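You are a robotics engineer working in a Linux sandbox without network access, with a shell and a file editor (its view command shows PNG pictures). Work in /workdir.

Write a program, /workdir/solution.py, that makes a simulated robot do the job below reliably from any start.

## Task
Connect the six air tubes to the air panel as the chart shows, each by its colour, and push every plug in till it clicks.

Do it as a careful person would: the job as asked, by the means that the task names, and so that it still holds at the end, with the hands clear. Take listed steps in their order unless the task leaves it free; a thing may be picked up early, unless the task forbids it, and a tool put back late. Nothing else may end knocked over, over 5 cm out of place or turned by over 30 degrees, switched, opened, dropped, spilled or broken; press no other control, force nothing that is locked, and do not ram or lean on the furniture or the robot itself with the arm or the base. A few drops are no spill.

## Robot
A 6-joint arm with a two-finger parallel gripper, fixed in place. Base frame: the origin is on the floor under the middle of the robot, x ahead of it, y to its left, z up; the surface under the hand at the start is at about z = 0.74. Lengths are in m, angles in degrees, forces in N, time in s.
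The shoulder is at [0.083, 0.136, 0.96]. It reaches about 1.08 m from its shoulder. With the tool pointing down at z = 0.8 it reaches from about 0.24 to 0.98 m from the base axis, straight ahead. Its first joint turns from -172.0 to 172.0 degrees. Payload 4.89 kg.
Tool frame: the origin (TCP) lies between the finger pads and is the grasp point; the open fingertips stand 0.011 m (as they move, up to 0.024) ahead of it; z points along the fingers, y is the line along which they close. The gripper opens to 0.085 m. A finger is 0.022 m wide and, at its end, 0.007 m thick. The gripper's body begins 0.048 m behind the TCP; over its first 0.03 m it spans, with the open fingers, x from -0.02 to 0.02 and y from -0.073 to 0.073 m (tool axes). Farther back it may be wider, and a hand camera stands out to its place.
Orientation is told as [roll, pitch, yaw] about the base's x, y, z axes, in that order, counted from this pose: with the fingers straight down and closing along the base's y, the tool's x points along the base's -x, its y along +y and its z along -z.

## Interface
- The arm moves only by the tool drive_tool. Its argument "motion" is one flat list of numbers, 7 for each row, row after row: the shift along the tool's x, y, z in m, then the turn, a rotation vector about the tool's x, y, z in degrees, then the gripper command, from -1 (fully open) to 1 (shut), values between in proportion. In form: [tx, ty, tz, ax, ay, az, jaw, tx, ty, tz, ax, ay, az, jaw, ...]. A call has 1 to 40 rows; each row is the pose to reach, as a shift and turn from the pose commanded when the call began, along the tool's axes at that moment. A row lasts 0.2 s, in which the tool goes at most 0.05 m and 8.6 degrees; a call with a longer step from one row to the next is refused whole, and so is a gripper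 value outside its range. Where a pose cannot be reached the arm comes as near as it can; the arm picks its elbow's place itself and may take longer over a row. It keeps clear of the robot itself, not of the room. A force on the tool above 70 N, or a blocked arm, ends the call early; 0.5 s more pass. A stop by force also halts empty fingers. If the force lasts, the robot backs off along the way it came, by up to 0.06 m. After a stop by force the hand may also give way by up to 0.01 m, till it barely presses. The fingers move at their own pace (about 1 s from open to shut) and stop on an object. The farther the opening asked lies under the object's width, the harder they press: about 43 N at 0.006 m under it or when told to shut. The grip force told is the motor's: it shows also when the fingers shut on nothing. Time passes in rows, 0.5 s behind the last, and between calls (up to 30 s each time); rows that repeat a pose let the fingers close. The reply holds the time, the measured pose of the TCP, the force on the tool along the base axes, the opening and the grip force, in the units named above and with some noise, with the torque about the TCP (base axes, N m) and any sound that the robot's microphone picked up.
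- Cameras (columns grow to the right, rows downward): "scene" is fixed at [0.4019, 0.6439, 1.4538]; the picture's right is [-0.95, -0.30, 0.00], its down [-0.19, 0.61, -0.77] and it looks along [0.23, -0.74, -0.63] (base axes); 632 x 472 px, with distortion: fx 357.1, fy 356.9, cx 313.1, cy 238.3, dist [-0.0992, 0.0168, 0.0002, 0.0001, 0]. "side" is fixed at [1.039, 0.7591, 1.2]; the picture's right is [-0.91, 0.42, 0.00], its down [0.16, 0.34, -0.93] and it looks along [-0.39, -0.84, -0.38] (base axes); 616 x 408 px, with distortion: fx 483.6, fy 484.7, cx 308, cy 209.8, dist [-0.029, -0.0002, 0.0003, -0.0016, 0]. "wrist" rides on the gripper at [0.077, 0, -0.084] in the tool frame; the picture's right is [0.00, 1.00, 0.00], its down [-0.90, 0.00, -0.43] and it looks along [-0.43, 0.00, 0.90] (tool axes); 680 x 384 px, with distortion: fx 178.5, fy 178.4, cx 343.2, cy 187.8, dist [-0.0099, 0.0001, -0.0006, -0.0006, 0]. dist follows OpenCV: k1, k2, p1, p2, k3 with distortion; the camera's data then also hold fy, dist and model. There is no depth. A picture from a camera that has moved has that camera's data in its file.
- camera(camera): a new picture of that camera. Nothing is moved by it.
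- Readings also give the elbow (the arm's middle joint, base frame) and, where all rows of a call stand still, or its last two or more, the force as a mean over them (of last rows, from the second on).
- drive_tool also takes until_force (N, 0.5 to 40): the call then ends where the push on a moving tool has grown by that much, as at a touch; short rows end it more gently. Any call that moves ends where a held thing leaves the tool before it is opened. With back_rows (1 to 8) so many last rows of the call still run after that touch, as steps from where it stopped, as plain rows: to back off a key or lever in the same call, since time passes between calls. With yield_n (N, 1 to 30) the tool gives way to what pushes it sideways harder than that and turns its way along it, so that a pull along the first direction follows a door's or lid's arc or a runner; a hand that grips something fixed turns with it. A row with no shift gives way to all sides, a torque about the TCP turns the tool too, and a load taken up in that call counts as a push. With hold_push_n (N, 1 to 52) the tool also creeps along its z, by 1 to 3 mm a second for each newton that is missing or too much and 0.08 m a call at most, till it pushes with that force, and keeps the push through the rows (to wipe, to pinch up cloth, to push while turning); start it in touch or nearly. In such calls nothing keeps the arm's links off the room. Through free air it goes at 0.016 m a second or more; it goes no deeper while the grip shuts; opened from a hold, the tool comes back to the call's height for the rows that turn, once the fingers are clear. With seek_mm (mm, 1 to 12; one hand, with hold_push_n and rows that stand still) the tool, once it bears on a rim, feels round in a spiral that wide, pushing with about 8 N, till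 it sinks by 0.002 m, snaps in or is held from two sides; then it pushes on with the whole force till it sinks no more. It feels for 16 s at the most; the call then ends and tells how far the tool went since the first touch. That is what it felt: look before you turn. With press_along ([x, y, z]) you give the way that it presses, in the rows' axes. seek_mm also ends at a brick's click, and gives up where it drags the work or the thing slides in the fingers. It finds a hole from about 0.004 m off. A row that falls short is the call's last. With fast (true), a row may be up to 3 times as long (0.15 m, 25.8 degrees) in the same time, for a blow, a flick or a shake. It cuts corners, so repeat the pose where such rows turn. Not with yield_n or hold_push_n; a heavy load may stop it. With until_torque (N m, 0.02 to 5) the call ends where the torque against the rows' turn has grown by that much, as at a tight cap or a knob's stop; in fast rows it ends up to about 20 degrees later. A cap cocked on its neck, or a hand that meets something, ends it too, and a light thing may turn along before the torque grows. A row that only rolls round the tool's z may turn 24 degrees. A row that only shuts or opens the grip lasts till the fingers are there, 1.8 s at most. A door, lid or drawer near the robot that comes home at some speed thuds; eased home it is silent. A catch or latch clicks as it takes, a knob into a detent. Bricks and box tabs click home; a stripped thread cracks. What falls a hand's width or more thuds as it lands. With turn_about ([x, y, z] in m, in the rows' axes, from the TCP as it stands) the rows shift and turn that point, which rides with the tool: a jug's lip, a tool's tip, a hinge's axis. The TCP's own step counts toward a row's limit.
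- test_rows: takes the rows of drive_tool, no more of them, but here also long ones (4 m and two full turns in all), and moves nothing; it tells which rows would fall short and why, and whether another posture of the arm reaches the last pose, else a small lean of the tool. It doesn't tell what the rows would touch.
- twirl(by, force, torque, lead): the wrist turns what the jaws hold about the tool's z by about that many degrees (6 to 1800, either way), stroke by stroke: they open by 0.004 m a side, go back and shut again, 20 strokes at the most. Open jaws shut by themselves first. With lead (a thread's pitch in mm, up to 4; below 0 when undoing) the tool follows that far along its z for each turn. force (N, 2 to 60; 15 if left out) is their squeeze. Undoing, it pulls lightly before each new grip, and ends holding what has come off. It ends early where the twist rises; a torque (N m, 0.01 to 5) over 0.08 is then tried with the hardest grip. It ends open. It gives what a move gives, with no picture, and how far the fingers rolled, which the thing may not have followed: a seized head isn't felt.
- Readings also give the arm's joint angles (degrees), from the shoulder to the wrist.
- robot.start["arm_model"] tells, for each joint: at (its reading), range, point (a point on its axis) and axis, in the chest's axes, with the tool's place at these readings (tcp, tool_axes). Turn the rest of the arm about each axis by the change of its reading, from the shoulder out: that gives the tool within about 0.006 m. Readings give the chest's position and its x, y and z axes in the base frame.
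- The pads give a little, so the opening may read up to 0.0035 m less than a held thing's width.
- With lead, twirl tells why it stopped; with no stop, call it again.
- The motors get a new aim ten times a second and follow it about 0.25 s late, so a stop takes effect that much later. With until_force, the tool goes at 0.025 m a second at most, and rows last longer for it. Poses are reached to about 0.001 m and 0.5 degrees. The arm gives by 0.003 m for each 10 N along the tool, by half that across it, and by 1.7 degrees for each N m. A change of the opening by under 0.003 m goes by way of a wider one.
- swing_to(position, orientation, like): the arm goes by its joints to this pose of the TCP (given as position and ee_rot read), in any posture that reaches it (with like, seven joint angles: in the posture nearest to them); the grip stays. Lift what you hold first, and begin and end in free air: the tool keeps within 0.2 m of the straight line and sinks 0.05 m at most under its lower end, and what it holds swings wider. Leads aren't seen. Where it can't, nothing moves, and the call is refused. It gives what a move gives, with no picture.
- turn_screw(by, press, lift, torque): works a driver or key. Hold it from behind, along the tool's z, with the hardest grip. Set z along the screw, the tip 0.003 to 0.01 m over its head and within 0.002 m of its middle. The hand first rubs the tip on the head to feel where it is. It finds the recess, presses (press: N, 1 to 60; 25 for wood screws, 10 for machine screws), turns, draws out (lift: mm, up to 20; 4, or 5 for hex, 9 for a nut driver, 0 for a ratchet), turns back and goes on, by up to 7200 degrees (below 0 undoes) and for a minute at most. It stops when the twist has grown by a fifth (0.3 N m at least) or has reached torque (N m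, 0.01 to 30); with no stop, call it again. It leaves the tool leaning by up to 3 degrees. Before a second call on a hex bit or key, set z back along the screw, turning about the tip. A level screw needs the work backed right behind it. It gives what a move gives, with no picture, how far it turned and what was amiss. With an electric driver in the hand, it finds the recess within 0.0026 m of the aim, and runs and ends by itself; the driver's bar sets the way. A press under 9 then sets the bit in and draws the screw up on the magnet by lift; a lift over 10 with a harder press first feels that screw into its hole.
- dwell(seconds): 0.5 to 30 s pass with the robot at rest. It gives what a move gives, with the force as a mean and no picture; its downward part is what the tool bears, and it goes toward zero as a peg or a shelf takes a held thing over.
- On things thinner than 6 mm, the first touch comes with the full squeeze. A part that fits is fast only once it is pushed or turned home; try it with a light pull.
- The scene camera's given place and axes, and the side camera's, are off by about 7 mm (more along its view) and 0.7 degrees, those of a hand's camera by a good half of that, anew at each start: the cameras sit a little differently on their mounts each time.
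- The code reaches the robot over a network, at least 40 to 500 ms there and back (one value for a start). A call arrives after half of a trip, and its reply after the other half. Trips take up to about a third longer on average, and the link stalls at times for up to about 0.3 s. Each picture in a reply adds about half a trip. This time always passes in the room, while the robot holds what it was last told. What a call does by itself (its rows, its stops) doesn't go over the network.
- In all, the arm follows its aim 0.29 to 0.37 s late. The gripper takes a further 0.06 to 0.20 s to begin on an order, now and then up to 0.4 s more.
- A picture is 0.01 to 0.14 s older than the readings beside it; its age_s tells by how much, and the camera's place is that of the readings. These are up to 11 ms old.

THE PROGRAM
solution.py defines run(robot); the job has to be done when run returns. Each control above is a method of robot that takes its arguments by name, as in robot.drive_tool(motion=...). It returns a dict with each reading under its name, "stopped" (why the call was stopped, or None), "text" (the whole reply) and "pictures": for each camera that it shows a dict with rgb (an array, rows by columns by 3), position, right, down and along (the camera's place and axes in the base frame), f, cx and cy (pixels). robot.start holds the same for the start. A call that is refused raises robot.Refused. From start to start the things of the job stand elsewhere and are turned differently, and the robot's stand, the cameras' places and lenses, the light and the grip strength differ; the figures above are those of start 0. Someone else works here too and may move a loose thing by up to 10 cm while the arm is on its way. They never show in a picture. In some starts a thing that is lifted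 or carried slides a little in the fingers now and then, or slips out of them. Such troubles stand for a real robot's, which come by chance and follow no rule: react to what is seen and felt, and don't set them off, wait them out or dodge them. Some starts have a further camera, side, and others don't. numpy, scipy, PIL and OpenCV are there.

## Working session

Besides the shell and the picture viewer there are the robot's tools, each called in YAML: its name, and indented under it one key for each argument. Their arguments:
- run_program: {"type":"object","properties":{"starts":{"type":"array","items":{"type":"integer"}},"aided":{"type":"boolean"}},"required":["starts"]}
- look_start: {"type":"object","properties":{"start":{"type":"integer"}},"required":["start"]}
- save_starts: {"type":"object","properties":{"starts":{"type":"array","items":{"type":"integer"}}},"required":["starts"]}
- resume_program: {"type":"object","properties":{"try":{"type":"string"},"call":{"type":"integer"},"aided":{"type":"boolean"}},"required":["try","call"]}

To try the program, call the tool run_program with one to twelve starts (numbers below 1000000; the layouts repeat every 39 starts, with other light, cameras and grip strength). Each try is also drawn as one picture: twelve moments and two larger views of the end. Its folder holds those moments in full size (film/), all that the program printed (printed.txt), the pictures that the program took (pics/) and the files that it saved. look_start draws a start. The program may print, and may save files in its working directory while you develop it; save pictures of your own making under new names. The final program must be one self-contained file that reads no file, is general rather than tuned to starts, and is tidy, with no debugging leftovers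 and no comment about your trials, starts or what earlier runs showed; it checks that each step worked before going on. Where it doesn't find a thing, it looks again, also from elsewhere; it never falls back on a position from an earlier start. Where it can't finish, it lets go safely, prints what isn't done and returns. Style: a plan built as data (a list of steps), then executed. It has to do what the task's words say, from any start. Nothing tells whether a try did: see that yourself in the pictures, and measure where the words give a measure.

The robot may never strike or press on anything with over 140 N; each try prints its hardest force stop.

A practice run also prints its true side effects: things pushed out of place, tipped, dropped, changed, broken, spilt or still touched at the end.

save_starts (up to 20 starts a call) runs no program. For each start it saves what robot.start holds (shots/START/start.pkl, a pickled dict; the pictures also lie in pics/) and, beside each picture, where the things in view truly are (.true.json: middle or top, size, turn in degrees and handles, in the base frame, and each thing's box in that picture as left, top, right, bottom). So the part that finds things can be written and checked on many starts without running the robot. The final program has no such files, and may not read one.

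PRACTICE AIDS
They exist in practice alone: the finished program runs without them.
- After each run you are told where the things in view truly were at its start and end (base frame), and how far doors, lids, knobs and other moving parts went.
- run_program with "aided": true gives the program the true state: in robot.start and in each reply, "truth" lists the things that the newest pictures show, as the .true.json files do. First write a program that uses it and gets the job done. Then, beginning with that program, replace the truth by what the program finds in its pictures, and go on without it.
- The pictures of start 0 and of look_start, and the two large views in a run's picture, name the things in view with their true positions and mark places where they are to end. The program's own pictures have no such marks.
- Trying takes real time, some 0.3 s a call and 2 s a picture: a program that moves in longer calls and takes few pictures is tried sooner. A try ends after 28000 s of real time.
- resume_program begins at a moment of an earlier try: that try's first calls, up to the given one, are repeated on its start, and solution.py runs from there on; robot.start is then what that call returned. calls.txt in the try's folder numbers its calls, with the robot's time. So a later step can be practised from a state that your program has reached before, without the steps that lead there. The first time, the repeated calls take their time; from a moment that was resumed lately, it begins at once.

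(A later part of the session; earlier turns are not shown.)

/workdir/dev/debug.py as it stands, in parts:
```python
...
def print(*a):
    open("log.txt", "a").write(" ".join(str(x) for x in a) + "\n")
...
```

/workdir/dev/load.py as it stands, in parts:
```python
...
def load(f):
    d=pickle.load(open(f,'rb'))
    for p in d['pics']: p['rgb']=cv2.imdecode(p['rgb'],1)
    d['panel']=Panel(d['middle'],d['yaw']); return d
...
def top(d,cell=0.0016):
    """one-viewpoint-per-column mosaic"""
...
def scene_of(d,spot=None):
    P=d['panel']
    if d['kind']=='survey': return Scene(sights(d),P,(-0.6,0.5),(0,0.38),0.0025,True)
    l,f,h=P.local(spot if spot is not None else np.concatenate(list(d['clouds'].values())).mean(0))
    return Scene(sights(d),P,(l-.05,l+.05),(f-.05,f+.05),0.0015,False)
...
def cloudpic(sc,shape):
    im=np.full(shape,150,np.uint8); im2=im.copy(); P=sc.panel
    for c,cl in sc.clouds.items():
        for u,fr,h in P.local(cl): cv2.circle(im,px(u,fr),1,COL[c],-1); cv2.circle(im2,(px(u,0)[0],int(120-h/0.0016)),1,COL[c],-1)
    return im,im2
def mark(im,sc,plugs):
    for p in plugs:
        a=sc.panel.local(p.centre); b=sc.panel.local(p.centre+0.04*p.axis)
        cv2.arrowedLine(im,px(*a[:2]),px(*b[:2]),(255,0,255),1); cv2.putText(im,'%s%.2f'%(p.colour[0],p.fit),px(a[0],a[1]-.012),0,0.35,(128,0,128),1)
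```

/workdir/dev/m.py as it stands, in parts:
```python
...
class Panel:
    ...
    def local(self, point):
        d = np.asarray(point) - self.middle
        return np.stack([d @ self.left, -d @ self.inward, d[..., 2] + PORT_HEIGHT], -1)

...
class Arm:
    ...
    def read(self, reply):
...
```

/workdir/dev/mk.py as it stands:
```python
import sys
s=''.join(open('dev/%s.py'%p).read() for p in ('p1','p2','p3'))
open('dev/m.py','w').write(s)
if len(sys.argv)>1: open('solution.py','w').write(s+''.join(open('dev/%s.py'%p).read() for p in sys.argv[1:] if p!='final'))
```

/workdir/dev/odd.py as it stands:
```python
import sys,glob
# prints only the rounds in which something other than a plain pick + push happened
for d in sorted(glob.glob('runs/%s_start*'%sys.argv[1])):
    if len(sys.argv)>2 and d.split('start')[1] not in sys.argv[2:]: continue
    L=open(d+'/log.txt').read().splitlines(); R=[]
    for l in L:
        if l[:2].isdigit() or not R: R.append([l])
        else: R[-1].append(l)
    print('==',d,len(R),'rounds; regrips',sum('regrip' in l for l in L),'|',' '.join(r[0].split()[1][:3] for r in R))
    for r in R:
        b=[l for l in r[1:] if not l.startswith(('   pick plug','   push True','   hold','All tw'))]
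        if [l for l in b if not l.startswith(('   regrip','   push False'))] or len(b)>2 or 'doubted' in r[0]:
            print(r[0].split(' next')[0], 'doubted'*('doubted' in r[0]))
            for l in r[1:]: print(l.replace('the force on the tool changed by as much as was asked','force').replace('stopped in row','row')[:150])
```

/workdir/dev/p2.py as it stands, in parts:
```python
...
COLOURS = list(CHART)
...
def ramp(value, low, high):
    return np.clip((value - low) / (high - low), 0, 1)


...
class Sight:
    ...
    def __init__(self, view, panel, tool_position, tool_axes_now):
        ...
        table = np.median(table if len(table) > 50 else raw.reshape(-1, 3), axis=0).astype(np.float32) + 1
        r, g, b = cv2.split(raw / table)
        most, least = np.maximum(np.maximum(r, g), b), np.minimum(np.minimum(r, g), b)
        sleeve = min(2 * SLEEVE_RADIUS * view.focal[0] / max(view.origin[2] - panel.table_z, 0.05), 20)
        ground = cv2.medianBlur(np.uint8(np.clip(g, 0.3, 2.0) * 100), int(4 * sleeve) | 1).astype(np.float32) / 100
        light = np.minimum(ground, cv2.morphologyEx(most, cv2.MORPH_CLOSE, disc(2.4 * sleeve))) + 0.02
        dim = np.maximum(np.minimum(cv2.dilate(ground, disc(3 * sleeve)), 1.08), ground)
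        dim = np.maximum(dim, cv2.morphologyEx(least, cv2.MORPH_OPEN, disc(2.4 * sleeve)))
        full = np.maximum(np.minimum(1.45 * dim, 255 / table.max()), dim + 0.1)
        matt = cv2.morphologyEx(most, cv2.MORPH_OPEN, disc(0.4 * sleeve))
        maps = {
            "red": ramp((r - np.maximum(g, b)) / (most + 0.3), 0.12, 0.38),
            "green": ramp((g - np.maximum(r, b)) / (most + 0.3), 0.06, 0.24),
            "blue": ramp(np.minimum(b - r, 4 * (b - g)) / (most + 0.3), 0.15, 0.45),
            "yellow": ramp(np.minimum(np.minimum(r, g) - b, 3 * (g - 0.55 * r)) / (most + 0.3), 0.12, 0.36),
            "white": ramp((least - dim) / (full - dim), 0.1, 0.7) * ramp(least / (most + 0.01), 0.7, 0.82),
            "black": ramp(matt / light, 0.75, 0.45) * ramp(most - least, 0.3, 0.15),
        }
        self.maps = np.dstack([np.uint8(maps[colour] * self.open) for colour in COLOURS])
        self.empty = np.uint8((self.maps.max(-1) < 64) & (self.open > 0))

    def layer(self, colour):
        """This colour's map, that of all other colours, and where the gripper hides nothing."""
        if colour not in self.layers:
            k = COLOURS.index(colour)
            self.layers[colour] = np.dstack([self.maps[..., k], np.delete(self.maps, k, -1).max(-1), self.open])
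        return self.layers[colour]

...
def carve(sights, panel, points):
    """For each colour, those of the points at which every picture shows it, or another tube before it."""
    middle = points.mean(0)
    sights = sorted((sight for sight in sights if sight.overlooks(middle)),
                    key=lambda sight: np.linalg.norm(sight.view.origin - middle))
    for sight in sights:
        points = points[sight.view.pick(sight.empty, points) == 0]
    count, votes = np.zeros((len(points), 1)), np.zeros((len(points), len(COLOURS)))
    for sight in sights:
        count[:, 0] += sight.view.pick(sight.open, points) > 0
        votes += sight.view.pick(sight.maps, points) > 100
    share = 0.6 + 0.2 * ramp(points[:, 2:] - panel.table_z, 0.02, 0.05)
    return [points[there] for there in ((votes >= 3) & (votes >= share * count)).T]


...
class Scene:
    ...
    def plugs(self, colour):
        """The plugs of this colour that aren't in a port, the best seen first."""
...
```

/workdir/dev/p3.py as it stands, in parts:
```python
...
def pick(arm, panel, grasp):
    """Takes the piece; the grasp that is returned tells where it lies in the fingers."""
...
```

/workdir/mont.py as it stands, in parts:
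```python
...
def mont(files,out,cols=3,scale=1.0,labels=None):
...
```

View /workdir/view/a.png

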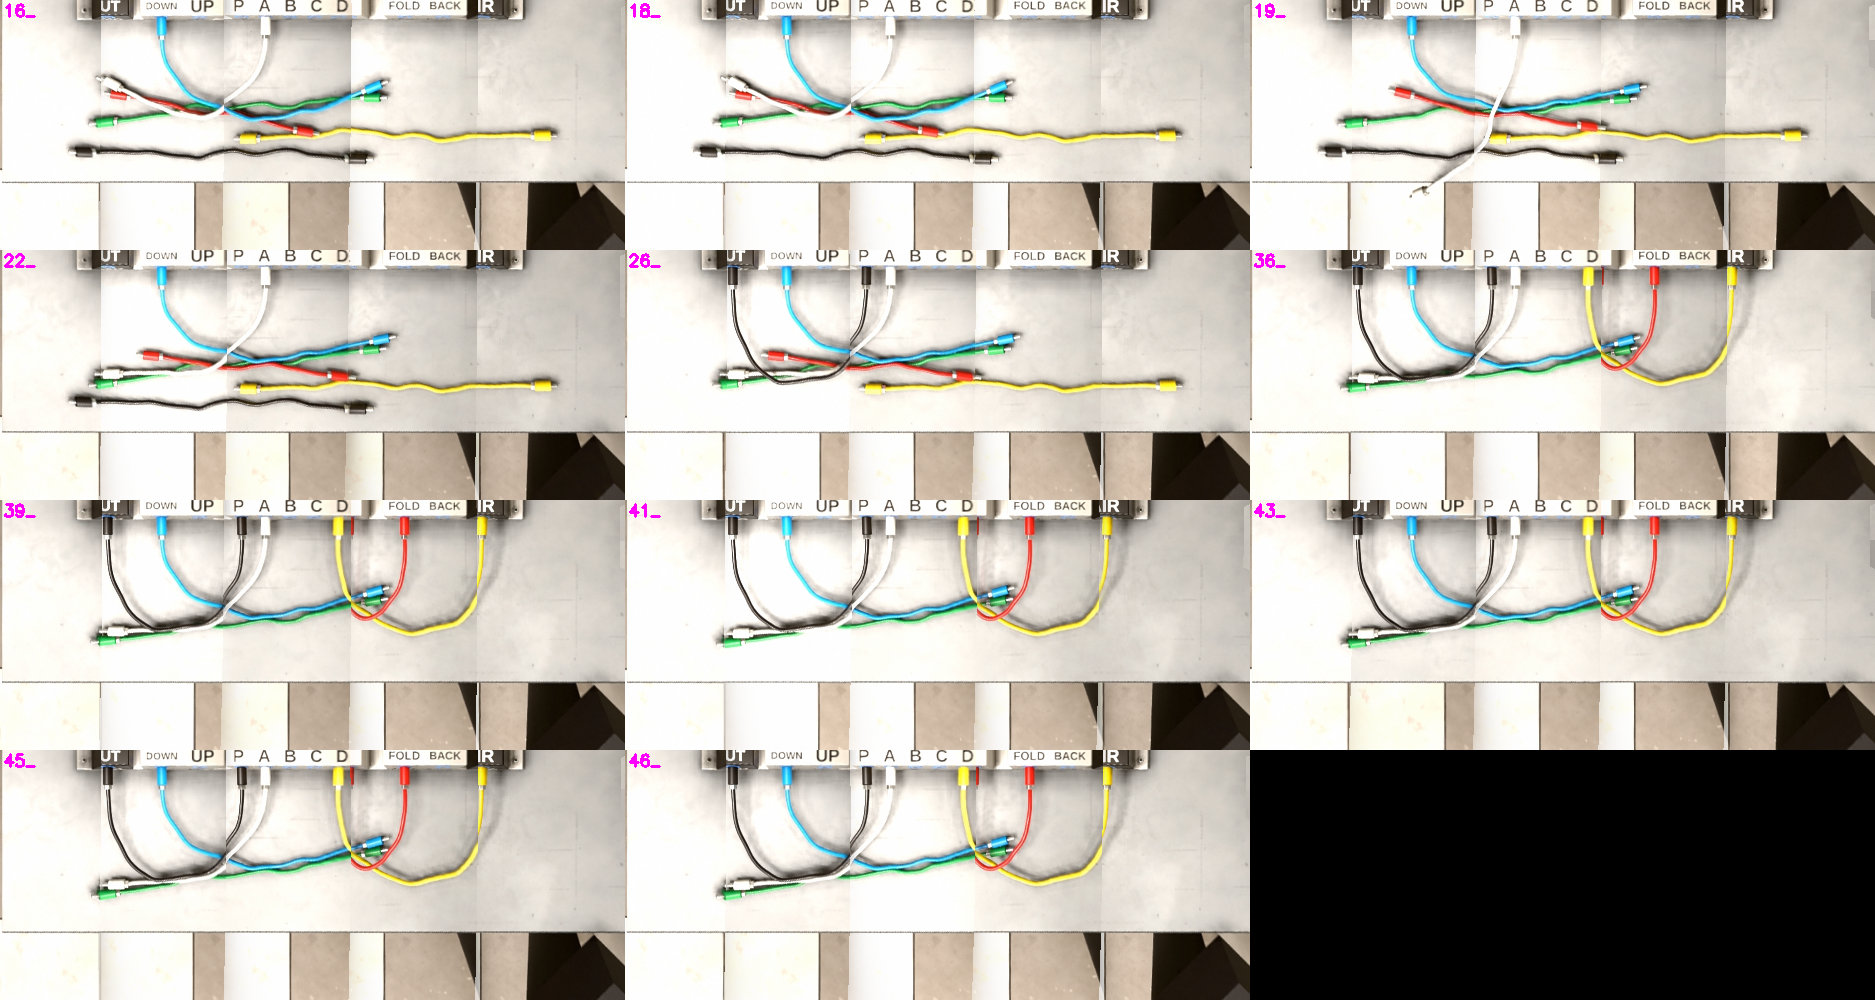

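```bash
cd /workdir && python3 dev/odd.py 029 268 272 244 269 235 256 | cut -c1-150; cat dev/raw.py; cat dev/near.py
```

```text
== runs/029_start235 14 rounds; regrips 2 | red red bla bla yel yel whi whi whi gre gre gre blu blu
07 black VALVE P call 174 
   pick plug [-28.9 107.9   6.2] fit 1.08 turn -66 pitch -1.2 cost 1.5 rp [0. 0.] open 18.5 [-9.   0.  17.5]
     ! call 185 ['pick', 'pick'] row 12: force; t | heard None F [-1.   0.4  1.8] [-21.3 111.1  28.9]
   hold [-8.3  0.  22.9] width 14.0
   push True [-0.3 12.7 -0.3] roll -1 w 13.5
15 white PRESS UP call 347 
   pick TUBE [ 98.3 249.9  13.6] fit 1.00 turn 156 pitch 17.9 cost 11.0 rp [  0.  -17.9] open 20.0 [ 0.  0. 14.]
   hold [ 0.5  0.  15.6] width 4.3
     ! call 353 ['set_down'] row 10: force; t | heard None F [0.8 0.  1.7] [208.4 153.3  30.5]
   set down [208.9 153.4  14.9]
20 green FLAP BACK call 466 
   pick TUBE [-12.1 243.4  15.6] fit 1.00 turn -182 pitch 17.6 cost 11.0 rp [  0.  -17.6] open 20.0 [ 0.  0. 14.]
   hold [-0.   0.  14.9] width 4.5
     ! call 473 ['set_down'] row 11: force; t | heard None F [-0.1 -0.7  0.1] [-161.4  146.8   34.1]
   set down [-161.5  146.8   19.2]
== runs/029_start244 14 rounds; regrips 2 | blu blu bla bla bla whi whi yel yel gre gre gre red red
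07 black VALVE P call 168 
   pick plug [-66.2 125.6   5.8] fit 0.96 turn -78 pitch 0.0 cost 8.1 rp [-14.   0.] open 22.0 [-5.   0.  21.2]
VALVE P: the fingers, 6 mm apart, don't hold the black tube as meant
21 green FLAP BACK call 462 
   pick TUBE [-30.8 249.8  13.2] fit 1.00 turn -171 pitch 19.9 cost 11.0 rp [  0.  -19.9] open 20.0 [ 0.  0. 14.]
   hold [ 1.1  0.  14.4] width 4.6
   set down [-169.6  147.3   11. ]
== runs/029_start256 13 rounds; regrips 2 | whi whi red red bla yel yel bla bla gre gre blu blu
09 black REGULATOR OUT call 215 
REGULATOR OUT: the black plug isn't there to be taken
== runs/029_start268 20 rounds; regrips 3 | red red bla bla whi whi whi whi whi whi whi blu blu yel yel gre gre whi whi whi
11 white PRESS UP call 254 
   pick TUBE [ 94.9 247.   14. ] fit 1.00 turn 156 pitch 17.1 cost 11.0 rp [  0.  -17.1] open 20.0 [ 0.  0. 14.]
   hold [ 1.6  0.  15.5] width 4.4
   set down [205.  152.5  10.8]
12 white PRESS UP call 283 
   pick plug [212.7 297.7  -4.5] fit 1.07 turn 136 pitch 13.3 cost 12.0 rp [ 0.  -8.7] open 18.5 [-5.   0.  17.5]
     ! call 294 ['pick', 'pick'] row 10: force; t | heard None F [-1.6  0.8 -0.6] [207.  292.3  19.1]
PRESS UP: the fingers don't get round the white tube
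14 white PRESS UP call 317 
   pick plug [212.5 297.8  -4.1] fit 1.10 turn 136 pitch 14.0 cost 12.8 rp [ 0. -8.] open 18.5 [-5.   0.  17.5]
     ! call 328 ['pick', 'pick'] row 11: force; t | heard None F [-1.3  0.4  0.6] [207.1 292.7  19. ]
PRESS UP: the fingers don't get round the white tube
16 white PRESS UP call 351 
   pick TUBE [169.3 256.2   8. ] fit 1.00 turn 133 pitch 9.2 cost 14.0 rp [ 0.  -9.2] open 20.0 [ 0.   0.  17.6]
   hold [ 0.2  0.  18.8] width 4.3
     ! call 357 ['set_down'] row 11: force; t | heard None F [-0.1  0.5  1. ] [234.6 155.6  29.7]
   set down [235.  155.7  10.8]
17 white PRESS UP call 380 
   pick TUBE [160.2 257.3   8.6] fit 1.00 turn 135 pitch 12.7 cost 17.0 rp [  0.  -12.7] open 20.0 [ 0.   0.  17.5]
   hold [-1.6  0.  19.4] width 4.7
     ! call 386 ['set_down'] row 11: force; t | heard None F [-0.3  0.2  1.7] [233.2 155.5  29.2]
   set down [231.7 155.3   9.7]
18 white PRESS UP call 409 
   pick TUBE [168.4 255.4   8.3] fit 1.00 turn 132 pitch 9.2 cost 20.0 rp [ 0.  -9.2] open 20.0 [ 0.   0.  17.3]
   hold [-1.7  0.  19. ] width 4.5
     ! call 415 ['set_down'] row 11: force; t | heard None F [-0.1  0.5  0.9] [234.6 155.5  29.5]
   set down [232.9 155.3  10.4]
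31 white PRESS UP call 699 
   pick TUBE [ 98.7 239.6  16. ] fit 1.00 turn 152 pitch 11.8 cost 23.0 rp [  0.  -11.8] open 20.0 [ 0.  0. 14.]
   hold [-0.9  0.  15.1] width 4.4
     ! call 705 ['set_down'] row 10: force; t | heard None F [ 0.1 -0.2  0.5] [198.2 151.   31.4]
   set down [197.3 150.9  16.2]
32 white PRESS UP call 728 
PRESS UP: the white plug isn't there to be taken
== runs/029_start269 14 rounds; regrips 4 | whi whi bla bla bla blu blu yel yel gre gre gre red red
07 black VALVE P call 167 
   pick plug [-54.2  74.6   9. ] fit 0.91 turn -62 pitch 0.2 cost 13.8 rp [-10.    0.2] open 18.5 [ 4.   0.  17.7]
   push False [ 2.4 17.2  6.3] roll 1 w 14.3
VALVE P: the fingers, 0 mm apart, don't hold the black tube as meant
09 black VALVE P call 210 
   pick plug [-16.8  81.5   7.9] fit 0.94 turn -58 pitch 1.3 cost 12.6 rp [-10.   0.] open 18.5 [ 4.   0.  19.7]
   push False [-0.4 16.9  1.8] roll -1 w 13.8
   regrip
   push False [-1.2 14.3  1.5] roll -2 w 13.6
   push False [-0.1 15.8  1.7] roll -0 w 13.6
   regrip
   push False [-0.7 14.5  2.5] roll -2 w 13.7
   push False [-0.2 12.5  2.2] roll 0 w 13.7
   regrip
   push True [-0.2 11.5 -0.8] roll -1 w 13.7
21 green FLAP BACK call 490 
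   pick TUBE [-12.5 249.3  13.8] fit 1.00 turn -180 pitch 24.4 cost 11.0 rp [  0.  -24.4] open 20.0 [ 0.  0. 14.]
   hold [-0.5  0.  15.2] width 4.6
   set down [-167.1  147.2   11. ]
== runs/029_start272 16 rounds; regrips 0 | red blu blu red gre gre whi whi bla bla red red red red yel yel
01 red FLAP FOLD call 40 
   pick plug [ 50.1 131.2   9.5] fit 1.02 turn 168 pitch 17.6 cost 0.3 rp [ 0.  17.6] open 22.0 [-5.   0.  17.5]
     ! call 53 ['lift_out', 'carry'] row 8: force; th | heard None F [ 1.3 -2.8  0.2] [ 55.  154.6  76.6]
FLAP FOLD: the red tube is caught
   set down [ 50.3 132.3   8.4]
07 red FLAP FOLD call 163 
   pick plug [ 94.7 122.6  10.6] fit 1.01 turn 154 pitch 20.9 cost 0.8 rp [ 0.  20.9] open 18.5 [-1.   0.  17.5]
     ! call 176 ['lift_out', 'carry'] row 11: force; t | heard None F [ 1.6 -4.2 -0.5] [105.6 138.1 108.8]
FLAP FOLD: the red tube is caught
   set down [ 95.  123.3   8. ]
21 red FLAP FOLD call 454 
FLAP FOLD: the red plug isn't there to be taken
23 red FLAP FOLD call 485 
   pick TUBE [34.6 71.4 34.3] fit 1.00 turn -16 pitch -15.4 cost 13.5 rp [  0.  -15.4] open 14.0 [ 0.  0. 14.]
   hold [-0.5  0.  15.1] width 4.4
   set down [-280.7  100.    10.3]
from load import *
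# raw.py RUN n [indices]: raw pictures of one survey/near file
d=load(glob.glob('runs/%s/%02d_*.pkl'%(sys.argv[1],int(sys.argv[2])))[0])
idx=[int(i) for i in sys.argv[3:]] or range(len(d['pics']))
mont([d['pics'][i]['rgb'][...,::-1].copy() for i in idx],'view/a.png',cols=2 if len(idx)<5 else 3,labels=[str(i) for i in idx])
from load import *
ims=[]
for a in sys.argv[1:]:
    r,n,c=a.split(':'); d=load(glob.glob('runs/%s/%02d_near.pkl'%(r,int(n)))[0]); P=d['panel']; sc=scene_of(d,d['spot'])
    s=load(sorted(f for f in glob.glob('runs/%s/*_survey.pkl'%r) if int(f.split('/')[-1].split('_')[0])<int(n))[-1]); ss=scene_of(s)
    p0=min(ss.plugs(c),key=lambda p:np.linalg.norm(p.centre-d['spot'])); p=refine_plug(sc.sights,P,p0,0.003,0.15)
    print(a,'survey',P.local(p0.centre)*1000,np.degrees(np.arcsin(-p0.axis[2])).round(1),'%.2f'%p0.fit,'near',P.local(p.centre)*1000,np.degrees(np.arcsin(-p.axis[2])).round(1),'%.2f'%p.fit, 'start fit %.2f'%plug_fit(sc.sights,c,p0.centre[None],p0.axis[None])[0])
    for s in sc.sights:
        x,y=s.view.project(p.centre).astype(int); k=3; h=50
        im=cv2.copyMakeBorder(np.hstack([s.view.rgb[...,::-1]]),h,h,h,h,0)[y:y+2*h,x:x+2*h]; m=cv2.copyMakeBorder(s.layer(c)[...,[0,0,0]],h,h,h,h,0)[y:y+2*h,x:x+2*h]
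        if im.shape[:2]!=(2*h,2*h): im=m=np.zeros((2*h,2*h,3),np.uint8)
        im,m=[cv2.resize(v,None,fx=k*.8,fy=k*.8,interpolation=cv2.INTER_CUBIC) for v in (im,m)]
        for t in (-.019,-.013,0,.013,.025):
            q=(s.view.project(p.centre+t*p.axis)-(x-h,y-h)+.5)*k*.8; cv2.circle(im,tuple(q.astype(int)),2,(255,0,255),-1)
        ims+=[im,m]
mont(ims,'view/a.png',cols=8)
```

```bash
cd /workdir && python3 dev/near.py 029_start267:44:white 029_start267:17:white 029_start267:14:white; cp view/a.png view/b.png; python3 dev/raw.py 029_start267 22 0 1 8 9
```

```text
029_start267:44:white survey [293.8 187.1  12.6] -12.2 0.79 near [295.2 187.4   8.2] -2.0 0.78 start fit 0.69
029_start267:17:white survey [149.9 144.3  15.2] 21.1 0.63 near [152.  146.   13.9] 28.7 0.57 start fit 0.51
029_start267:14:white survey [154.2  71.2   8.3] -6.8 0.74 near [155.3  70.    7.7] -1.5 1.05 start fit 0.97
```

View /workdir/view/b.png

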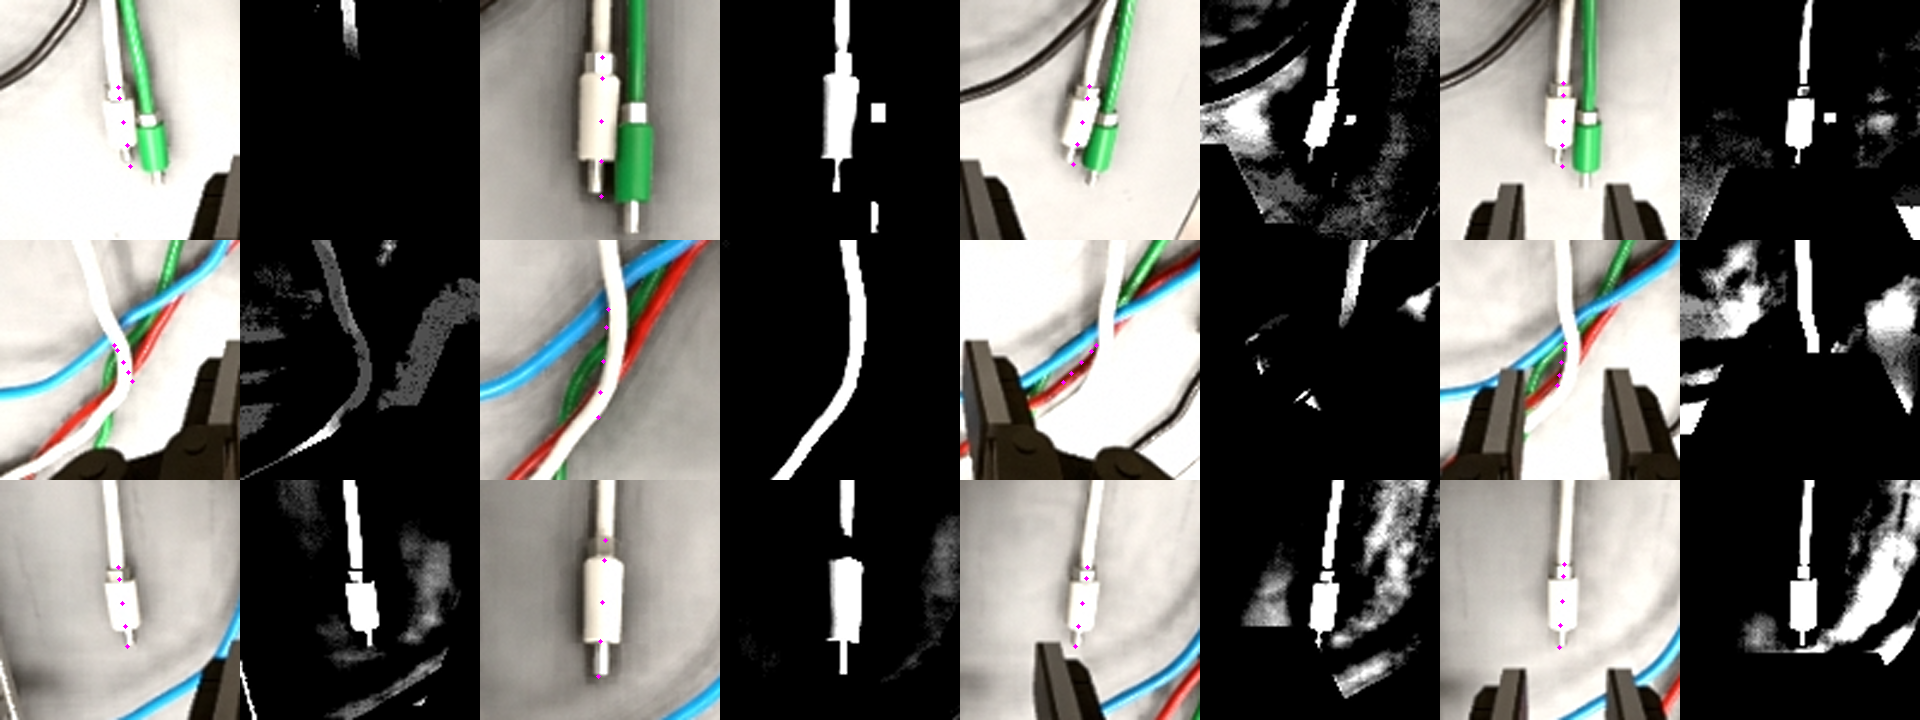

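View /workdir/view/a.png

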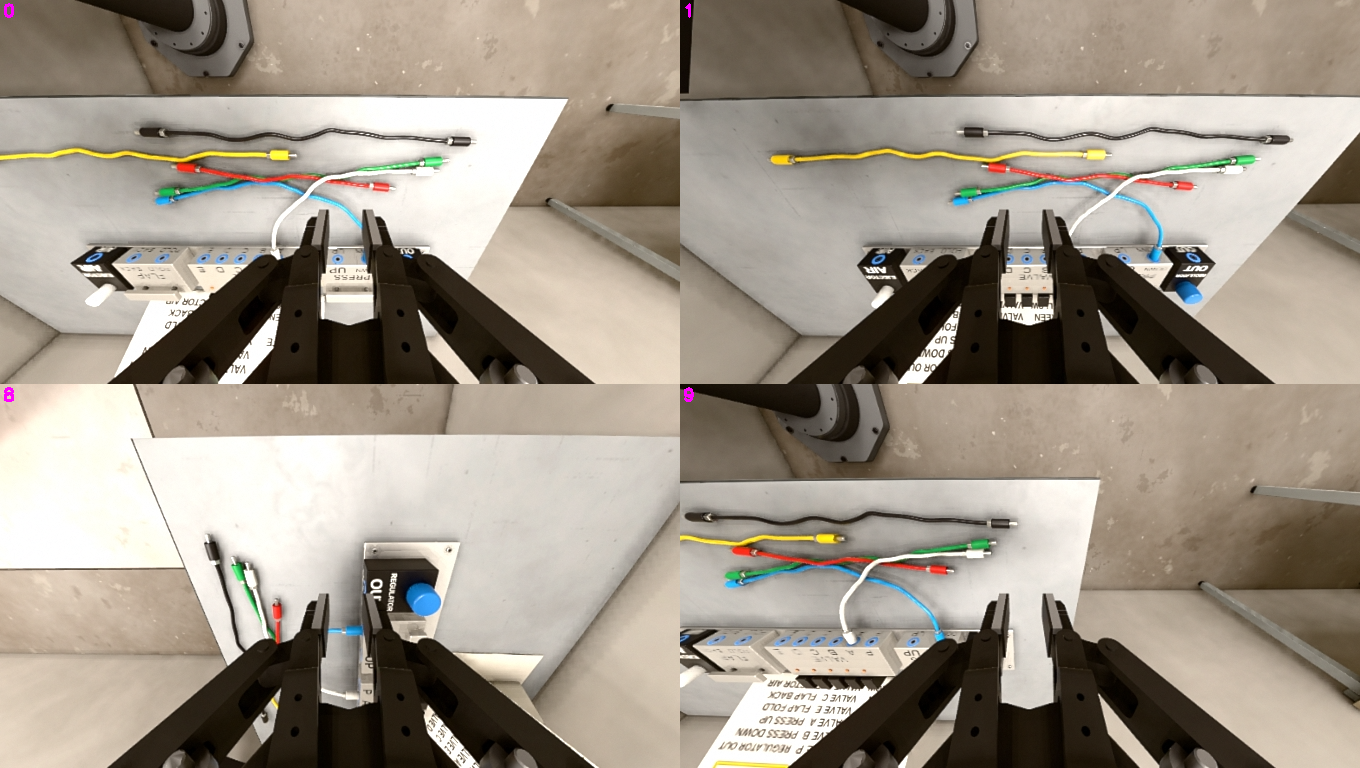

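```bash
cd /workdir && cp dev/p2.py dev/p2_028.py && cp dev/p3.py dev/p3_028.py && cat > dev/t41.py <<'E'
from load import *
ims=[]
for a in sys.argv[2:]:
    r,n=a.split(':'); d=load(glob.glob('runs/%s/%02d_survey.pkl'%(r,int(n)))[0]); sc=scene_of(d); im=top(d); c,_=cloudpic(sc,im.shape)
    mark(c,sc,sc.plugs('white')); ims.append(c)
    print(a,len(sc.clouds['white']),[(str(sc.panel.local(p.centre)*1000),'%.2f'%p.fit) for p in sc.plugs('white')])
mont(ims,sys.argv[1],cols=3,labels=sys.argv[2:])
E
python3 dev/mk.py; python3 dev/t41.py view/b.png 029_start267:1 029_start267:15 029_start267:16 029_start267:19 029_start267:22 029_start267:43
python3 - <<'E'
s=open('dev/p2.py').read()
def rep(old,new):
    global s
    assert s.count(old)==1,old
    s=s.replace(old,new)
rep("""        full = np.maximum(np.minimum(1.45 * dim, 255 / table.max()), dim + 0.1)
""","""        ceiling = 255 / table.max()
        full = np.maximum(np.minimum(1.45 * dim, ceiling), dim + 0.1)
""")
rep("""        self.empty = np.uint8((self.maps.max(-1) < 64) & (self.open > 0))
""","""        # Where the table is burnt out, a white tube may lie unseen.
        self.glare = self.open * ((least > ceiling - 0.06) & (maps["white"] < 0.4))
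        self.empty = np.uint8((self.maps.max(-1) < 64) & (self.open > self.glare))
""")
rep('''        """This colour's map, that of all other colours, and where the gripper hides nothing."""
''','''        """This colour's map, that of what may cover it, and where the gripper hides nothing."""
''')
rep("""            self.layers[colour] = np.dstack([self.maps[..., k], np.delete(self.maps, k, -1).max(-1), self.open])
""","""            cover = np.maximum(np.delete(self.maps, k, -1).max(-1), self.glare * (colour == "white"))
            self.layers[colour] = np.dstack([self.maps[..., k], cover, self.open])
""")
rep("""    count, votes = np.zeros((len(points), 1)), np.zeros((len(points), len(COLOURS)))
    for sight in sights:
        count[:, 0] += sight.view.pick(sight.open, points) > 0
""","""    count, votes = np.zeros((2, len(points), len(COLOURS)))
    for sight in sights:
        count += sight.view.pick(sight.open, points)[:, None] > 0
        count[:, COLOURS.index("white")] -= sight.view.pick(sight.glare, points) > 0
""")
open('dev/p2.py','w').write(s)
E
python3 dev/mk.py; python3 dev/t41.py view/c.png 029_start267:1 029_start267:15 029_start267:16 029_start267:19 029_start267:22 029_start267:43
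python3 -c "
import cv2,numpy as np; cv2.imwrite('view/a.png',np.vstack([cv2.imread('view/b.png'),cv2.imread('view/c.png')]))"
```

```text
029_start267:1 333 []
029_start267:15 74 [('[ 77.1 193.8  21.9]', '0.62')]
029_start267:16 413 [('[149.9 144.3  15.2]', '0.63')]
029_start267:19 0 []
029_start267:22 209 []
029_start267:43 499 [('[293.8 187.1  12.6]', '0.79'), ('[176.9 171.6  11.6]', '0.66'), ('[133.  162.4  17.3]', '0.61')]
029_start267:1 1149 [('[154.5  13.8   6.8]', '0.86')]
029_start267:15 629 [('[132.5 332.4 -25.2]', '1.05'), ('[ 77.1 193.6  22.1]', '0.62')]
029_start267:16 1118 [('[304.3 105.2  11.7]', '0.82'), ('[159.6 149.9  15.6]', '0.62')]
029_start267:19 611 [('[208.2 300.4  -6.1]', '1.13'), ('[130.2 227.4  17.4]', '0.61')]
029_start267:22 1034 [('[304.6 171.3  10.4]', '0.76'), ('[145.8 162.2  19. ]', '0.61')]
029_start267:43 1021 [('[296.4 186.4  10.8]', '0.86'), ('[177.  171.3  11.8]', '0.66')]
```

View /workdir/view/a.png

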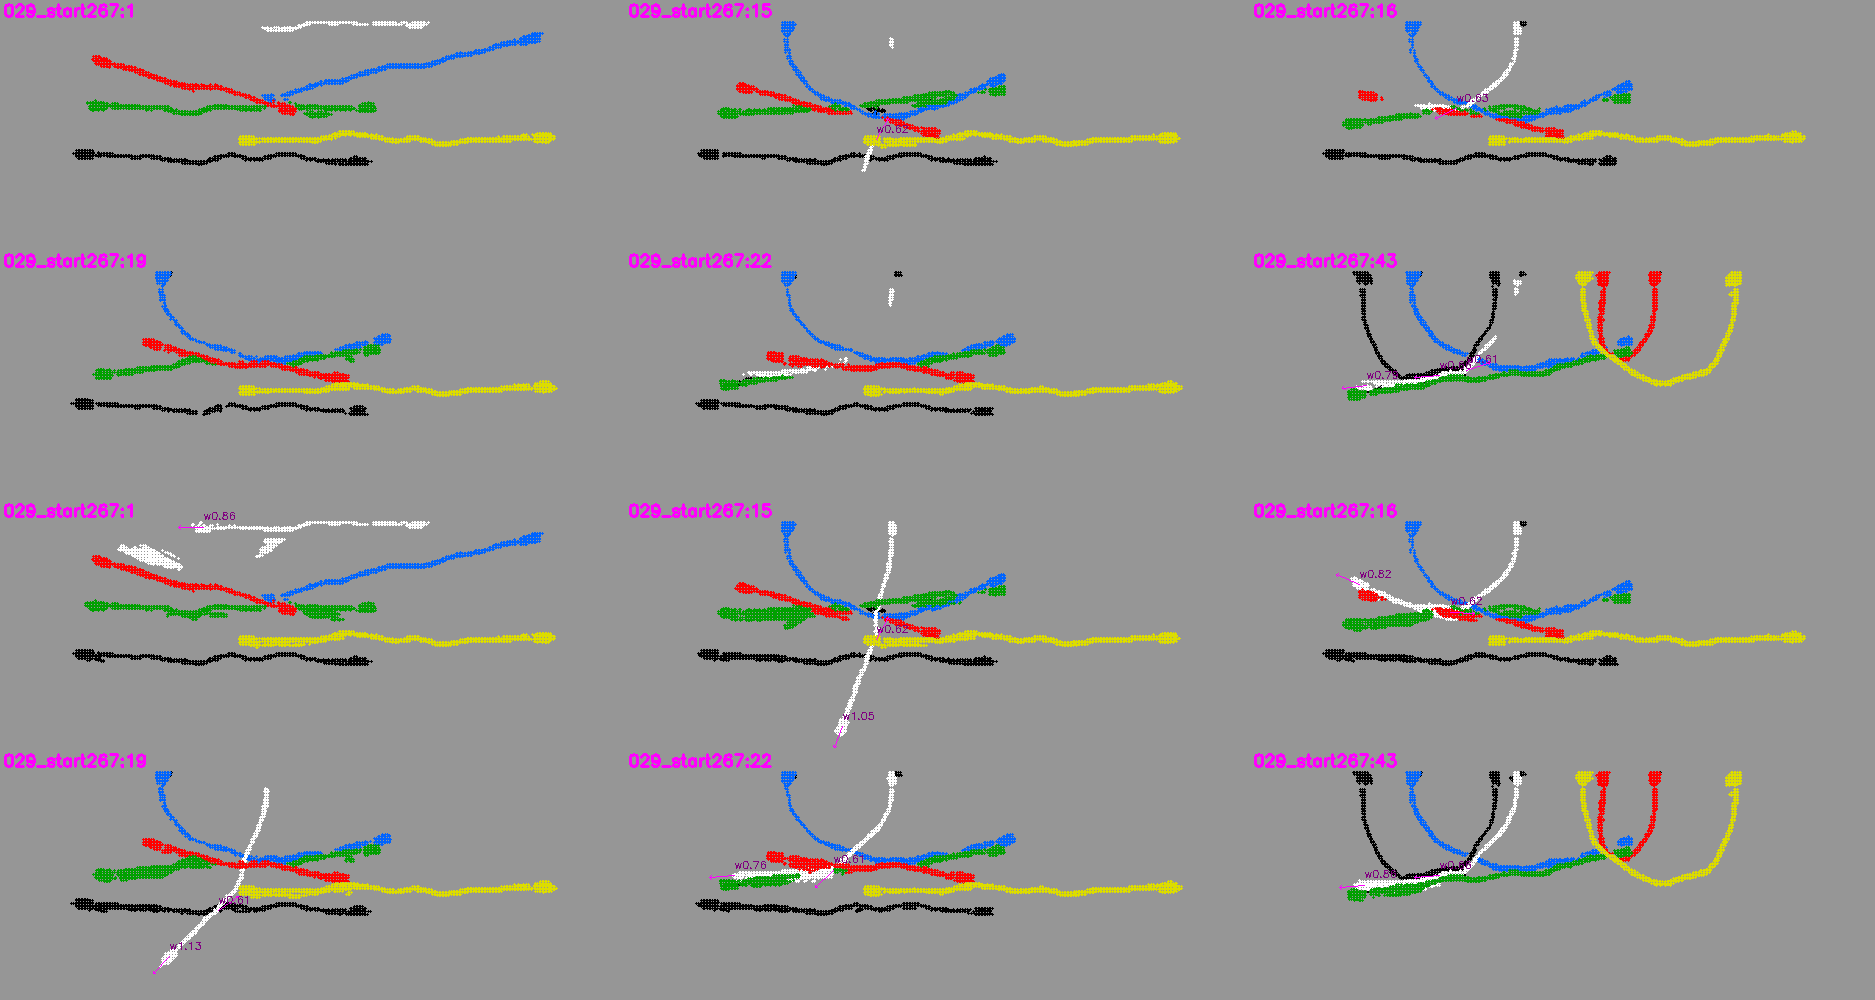

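```bash
cd /workdir && python3 - <<'E'
s=open('dev/p2.py').read()
def rep(old,new):
    global s
    assert s.count(old)==1,old
    s=s.replace(old,new)
rep("""        self.maps = np.dstack([np.uint8(maps[colour] * self.open) for colour in COLOURS])
        # Where the table is burnt out, a white tube may lie unseen.
        self.glare = self.open * ((least > ceiling - 0.06) & (maps["white"] < 0.4))
""","""        # Where the table is burnt out, a white tube may lie unseen, but no other.
        self.glare = self.open * ((least > ceiling - 0.06) & (maps["white"] < 0.65))
        maps["white"][self.glare > 0] = 0
        self.maps = np.dstack([np.uint8(maps[colour] * self.open) for colour in COLOURS])
""")
rep("""    count, votes = np.zeros((2, len(points), len(COLOURS)))
    for sight in sights:
        count += sight.view.pick(sight.open, points)[:, None] > 0
        count[:, COLOURS.index("white")] -= sight.view.pick(sight.glare, points) > 0
        votes += sight.view.pick(sight.maps, points) > 100
    share = 0.6 + 0.2 * ramp(points[:, 2:] - panel.table_z, 0.02, 0.05)
    return [points[there] for there in ((votes >= 3) & (votes >= share * count)).T]
""","""    count, glare, votes = np.zeros(len(points)), np.zeros(len(points)), np.zeros((len(points), len(COLOURS)))
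    for sight in sights:
        count += sight.view.pick(sight.open, points) > 0
        glare += sight.view.pick(sight.glare, points) > 0
        votes += sight.view.pick(sight.maps, points) > 100
    needed = np.maximum(3, (count - glare) * (0.6 + 0.2 * ramp(points[:, 2] - panel.table_z, 0.02, 0.05)))
    return [points[(own >= needed) & ((glare == 0) | (colour == "white"))] for colour, own in zip(COLOURS, votes.T)]
""")
open('dev/p2.py','w').write(s)
E
python3 dev/mk.py; python3 dev/t41.py view/a.png 029_start267:1 029_start267:15 029_start267:16 029_start267:19 029_start267:22 029_start267:43 029_start267:12 029_start267:26 029_start267:60
```

```text
029_start267:1 778 [('[154.5  13.8   6.8]', '0.85')]
029_start267:15 551 [('[132.5 332.4 -25.2]', '1.05'), ('[ 80.2 146.4  28.8]', '0.64')]
029_start267:16 962 [('[304.3 105.4  11.8]', '0.81'), ('[161.7 149.9  15.2]', '0.63')]
029_start267:19 606 [('[208.2 300.4  -6.1]', '1.13'), ('[130.3 227.5  17.6]', '0.61')]
029_start267:22 965 [('[142.3 159.3  18.1]', '0.63')]
029_start267:43 958 [('[296.3 186.5  10.9]', '0.84'), ('[176.8 171.4  11.8]', '0.67'), ('[145.7 169.1  10.9]', '0.63')]
029_start267:12 535 [('[155.   14.1   6.9]', '0.81')]
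029_start267:26 450 [('[304.  172.5  12.8]', '0.75')]
029_start267:60 599 [('[155.6 171.3  36.8]', '0.62')]
```

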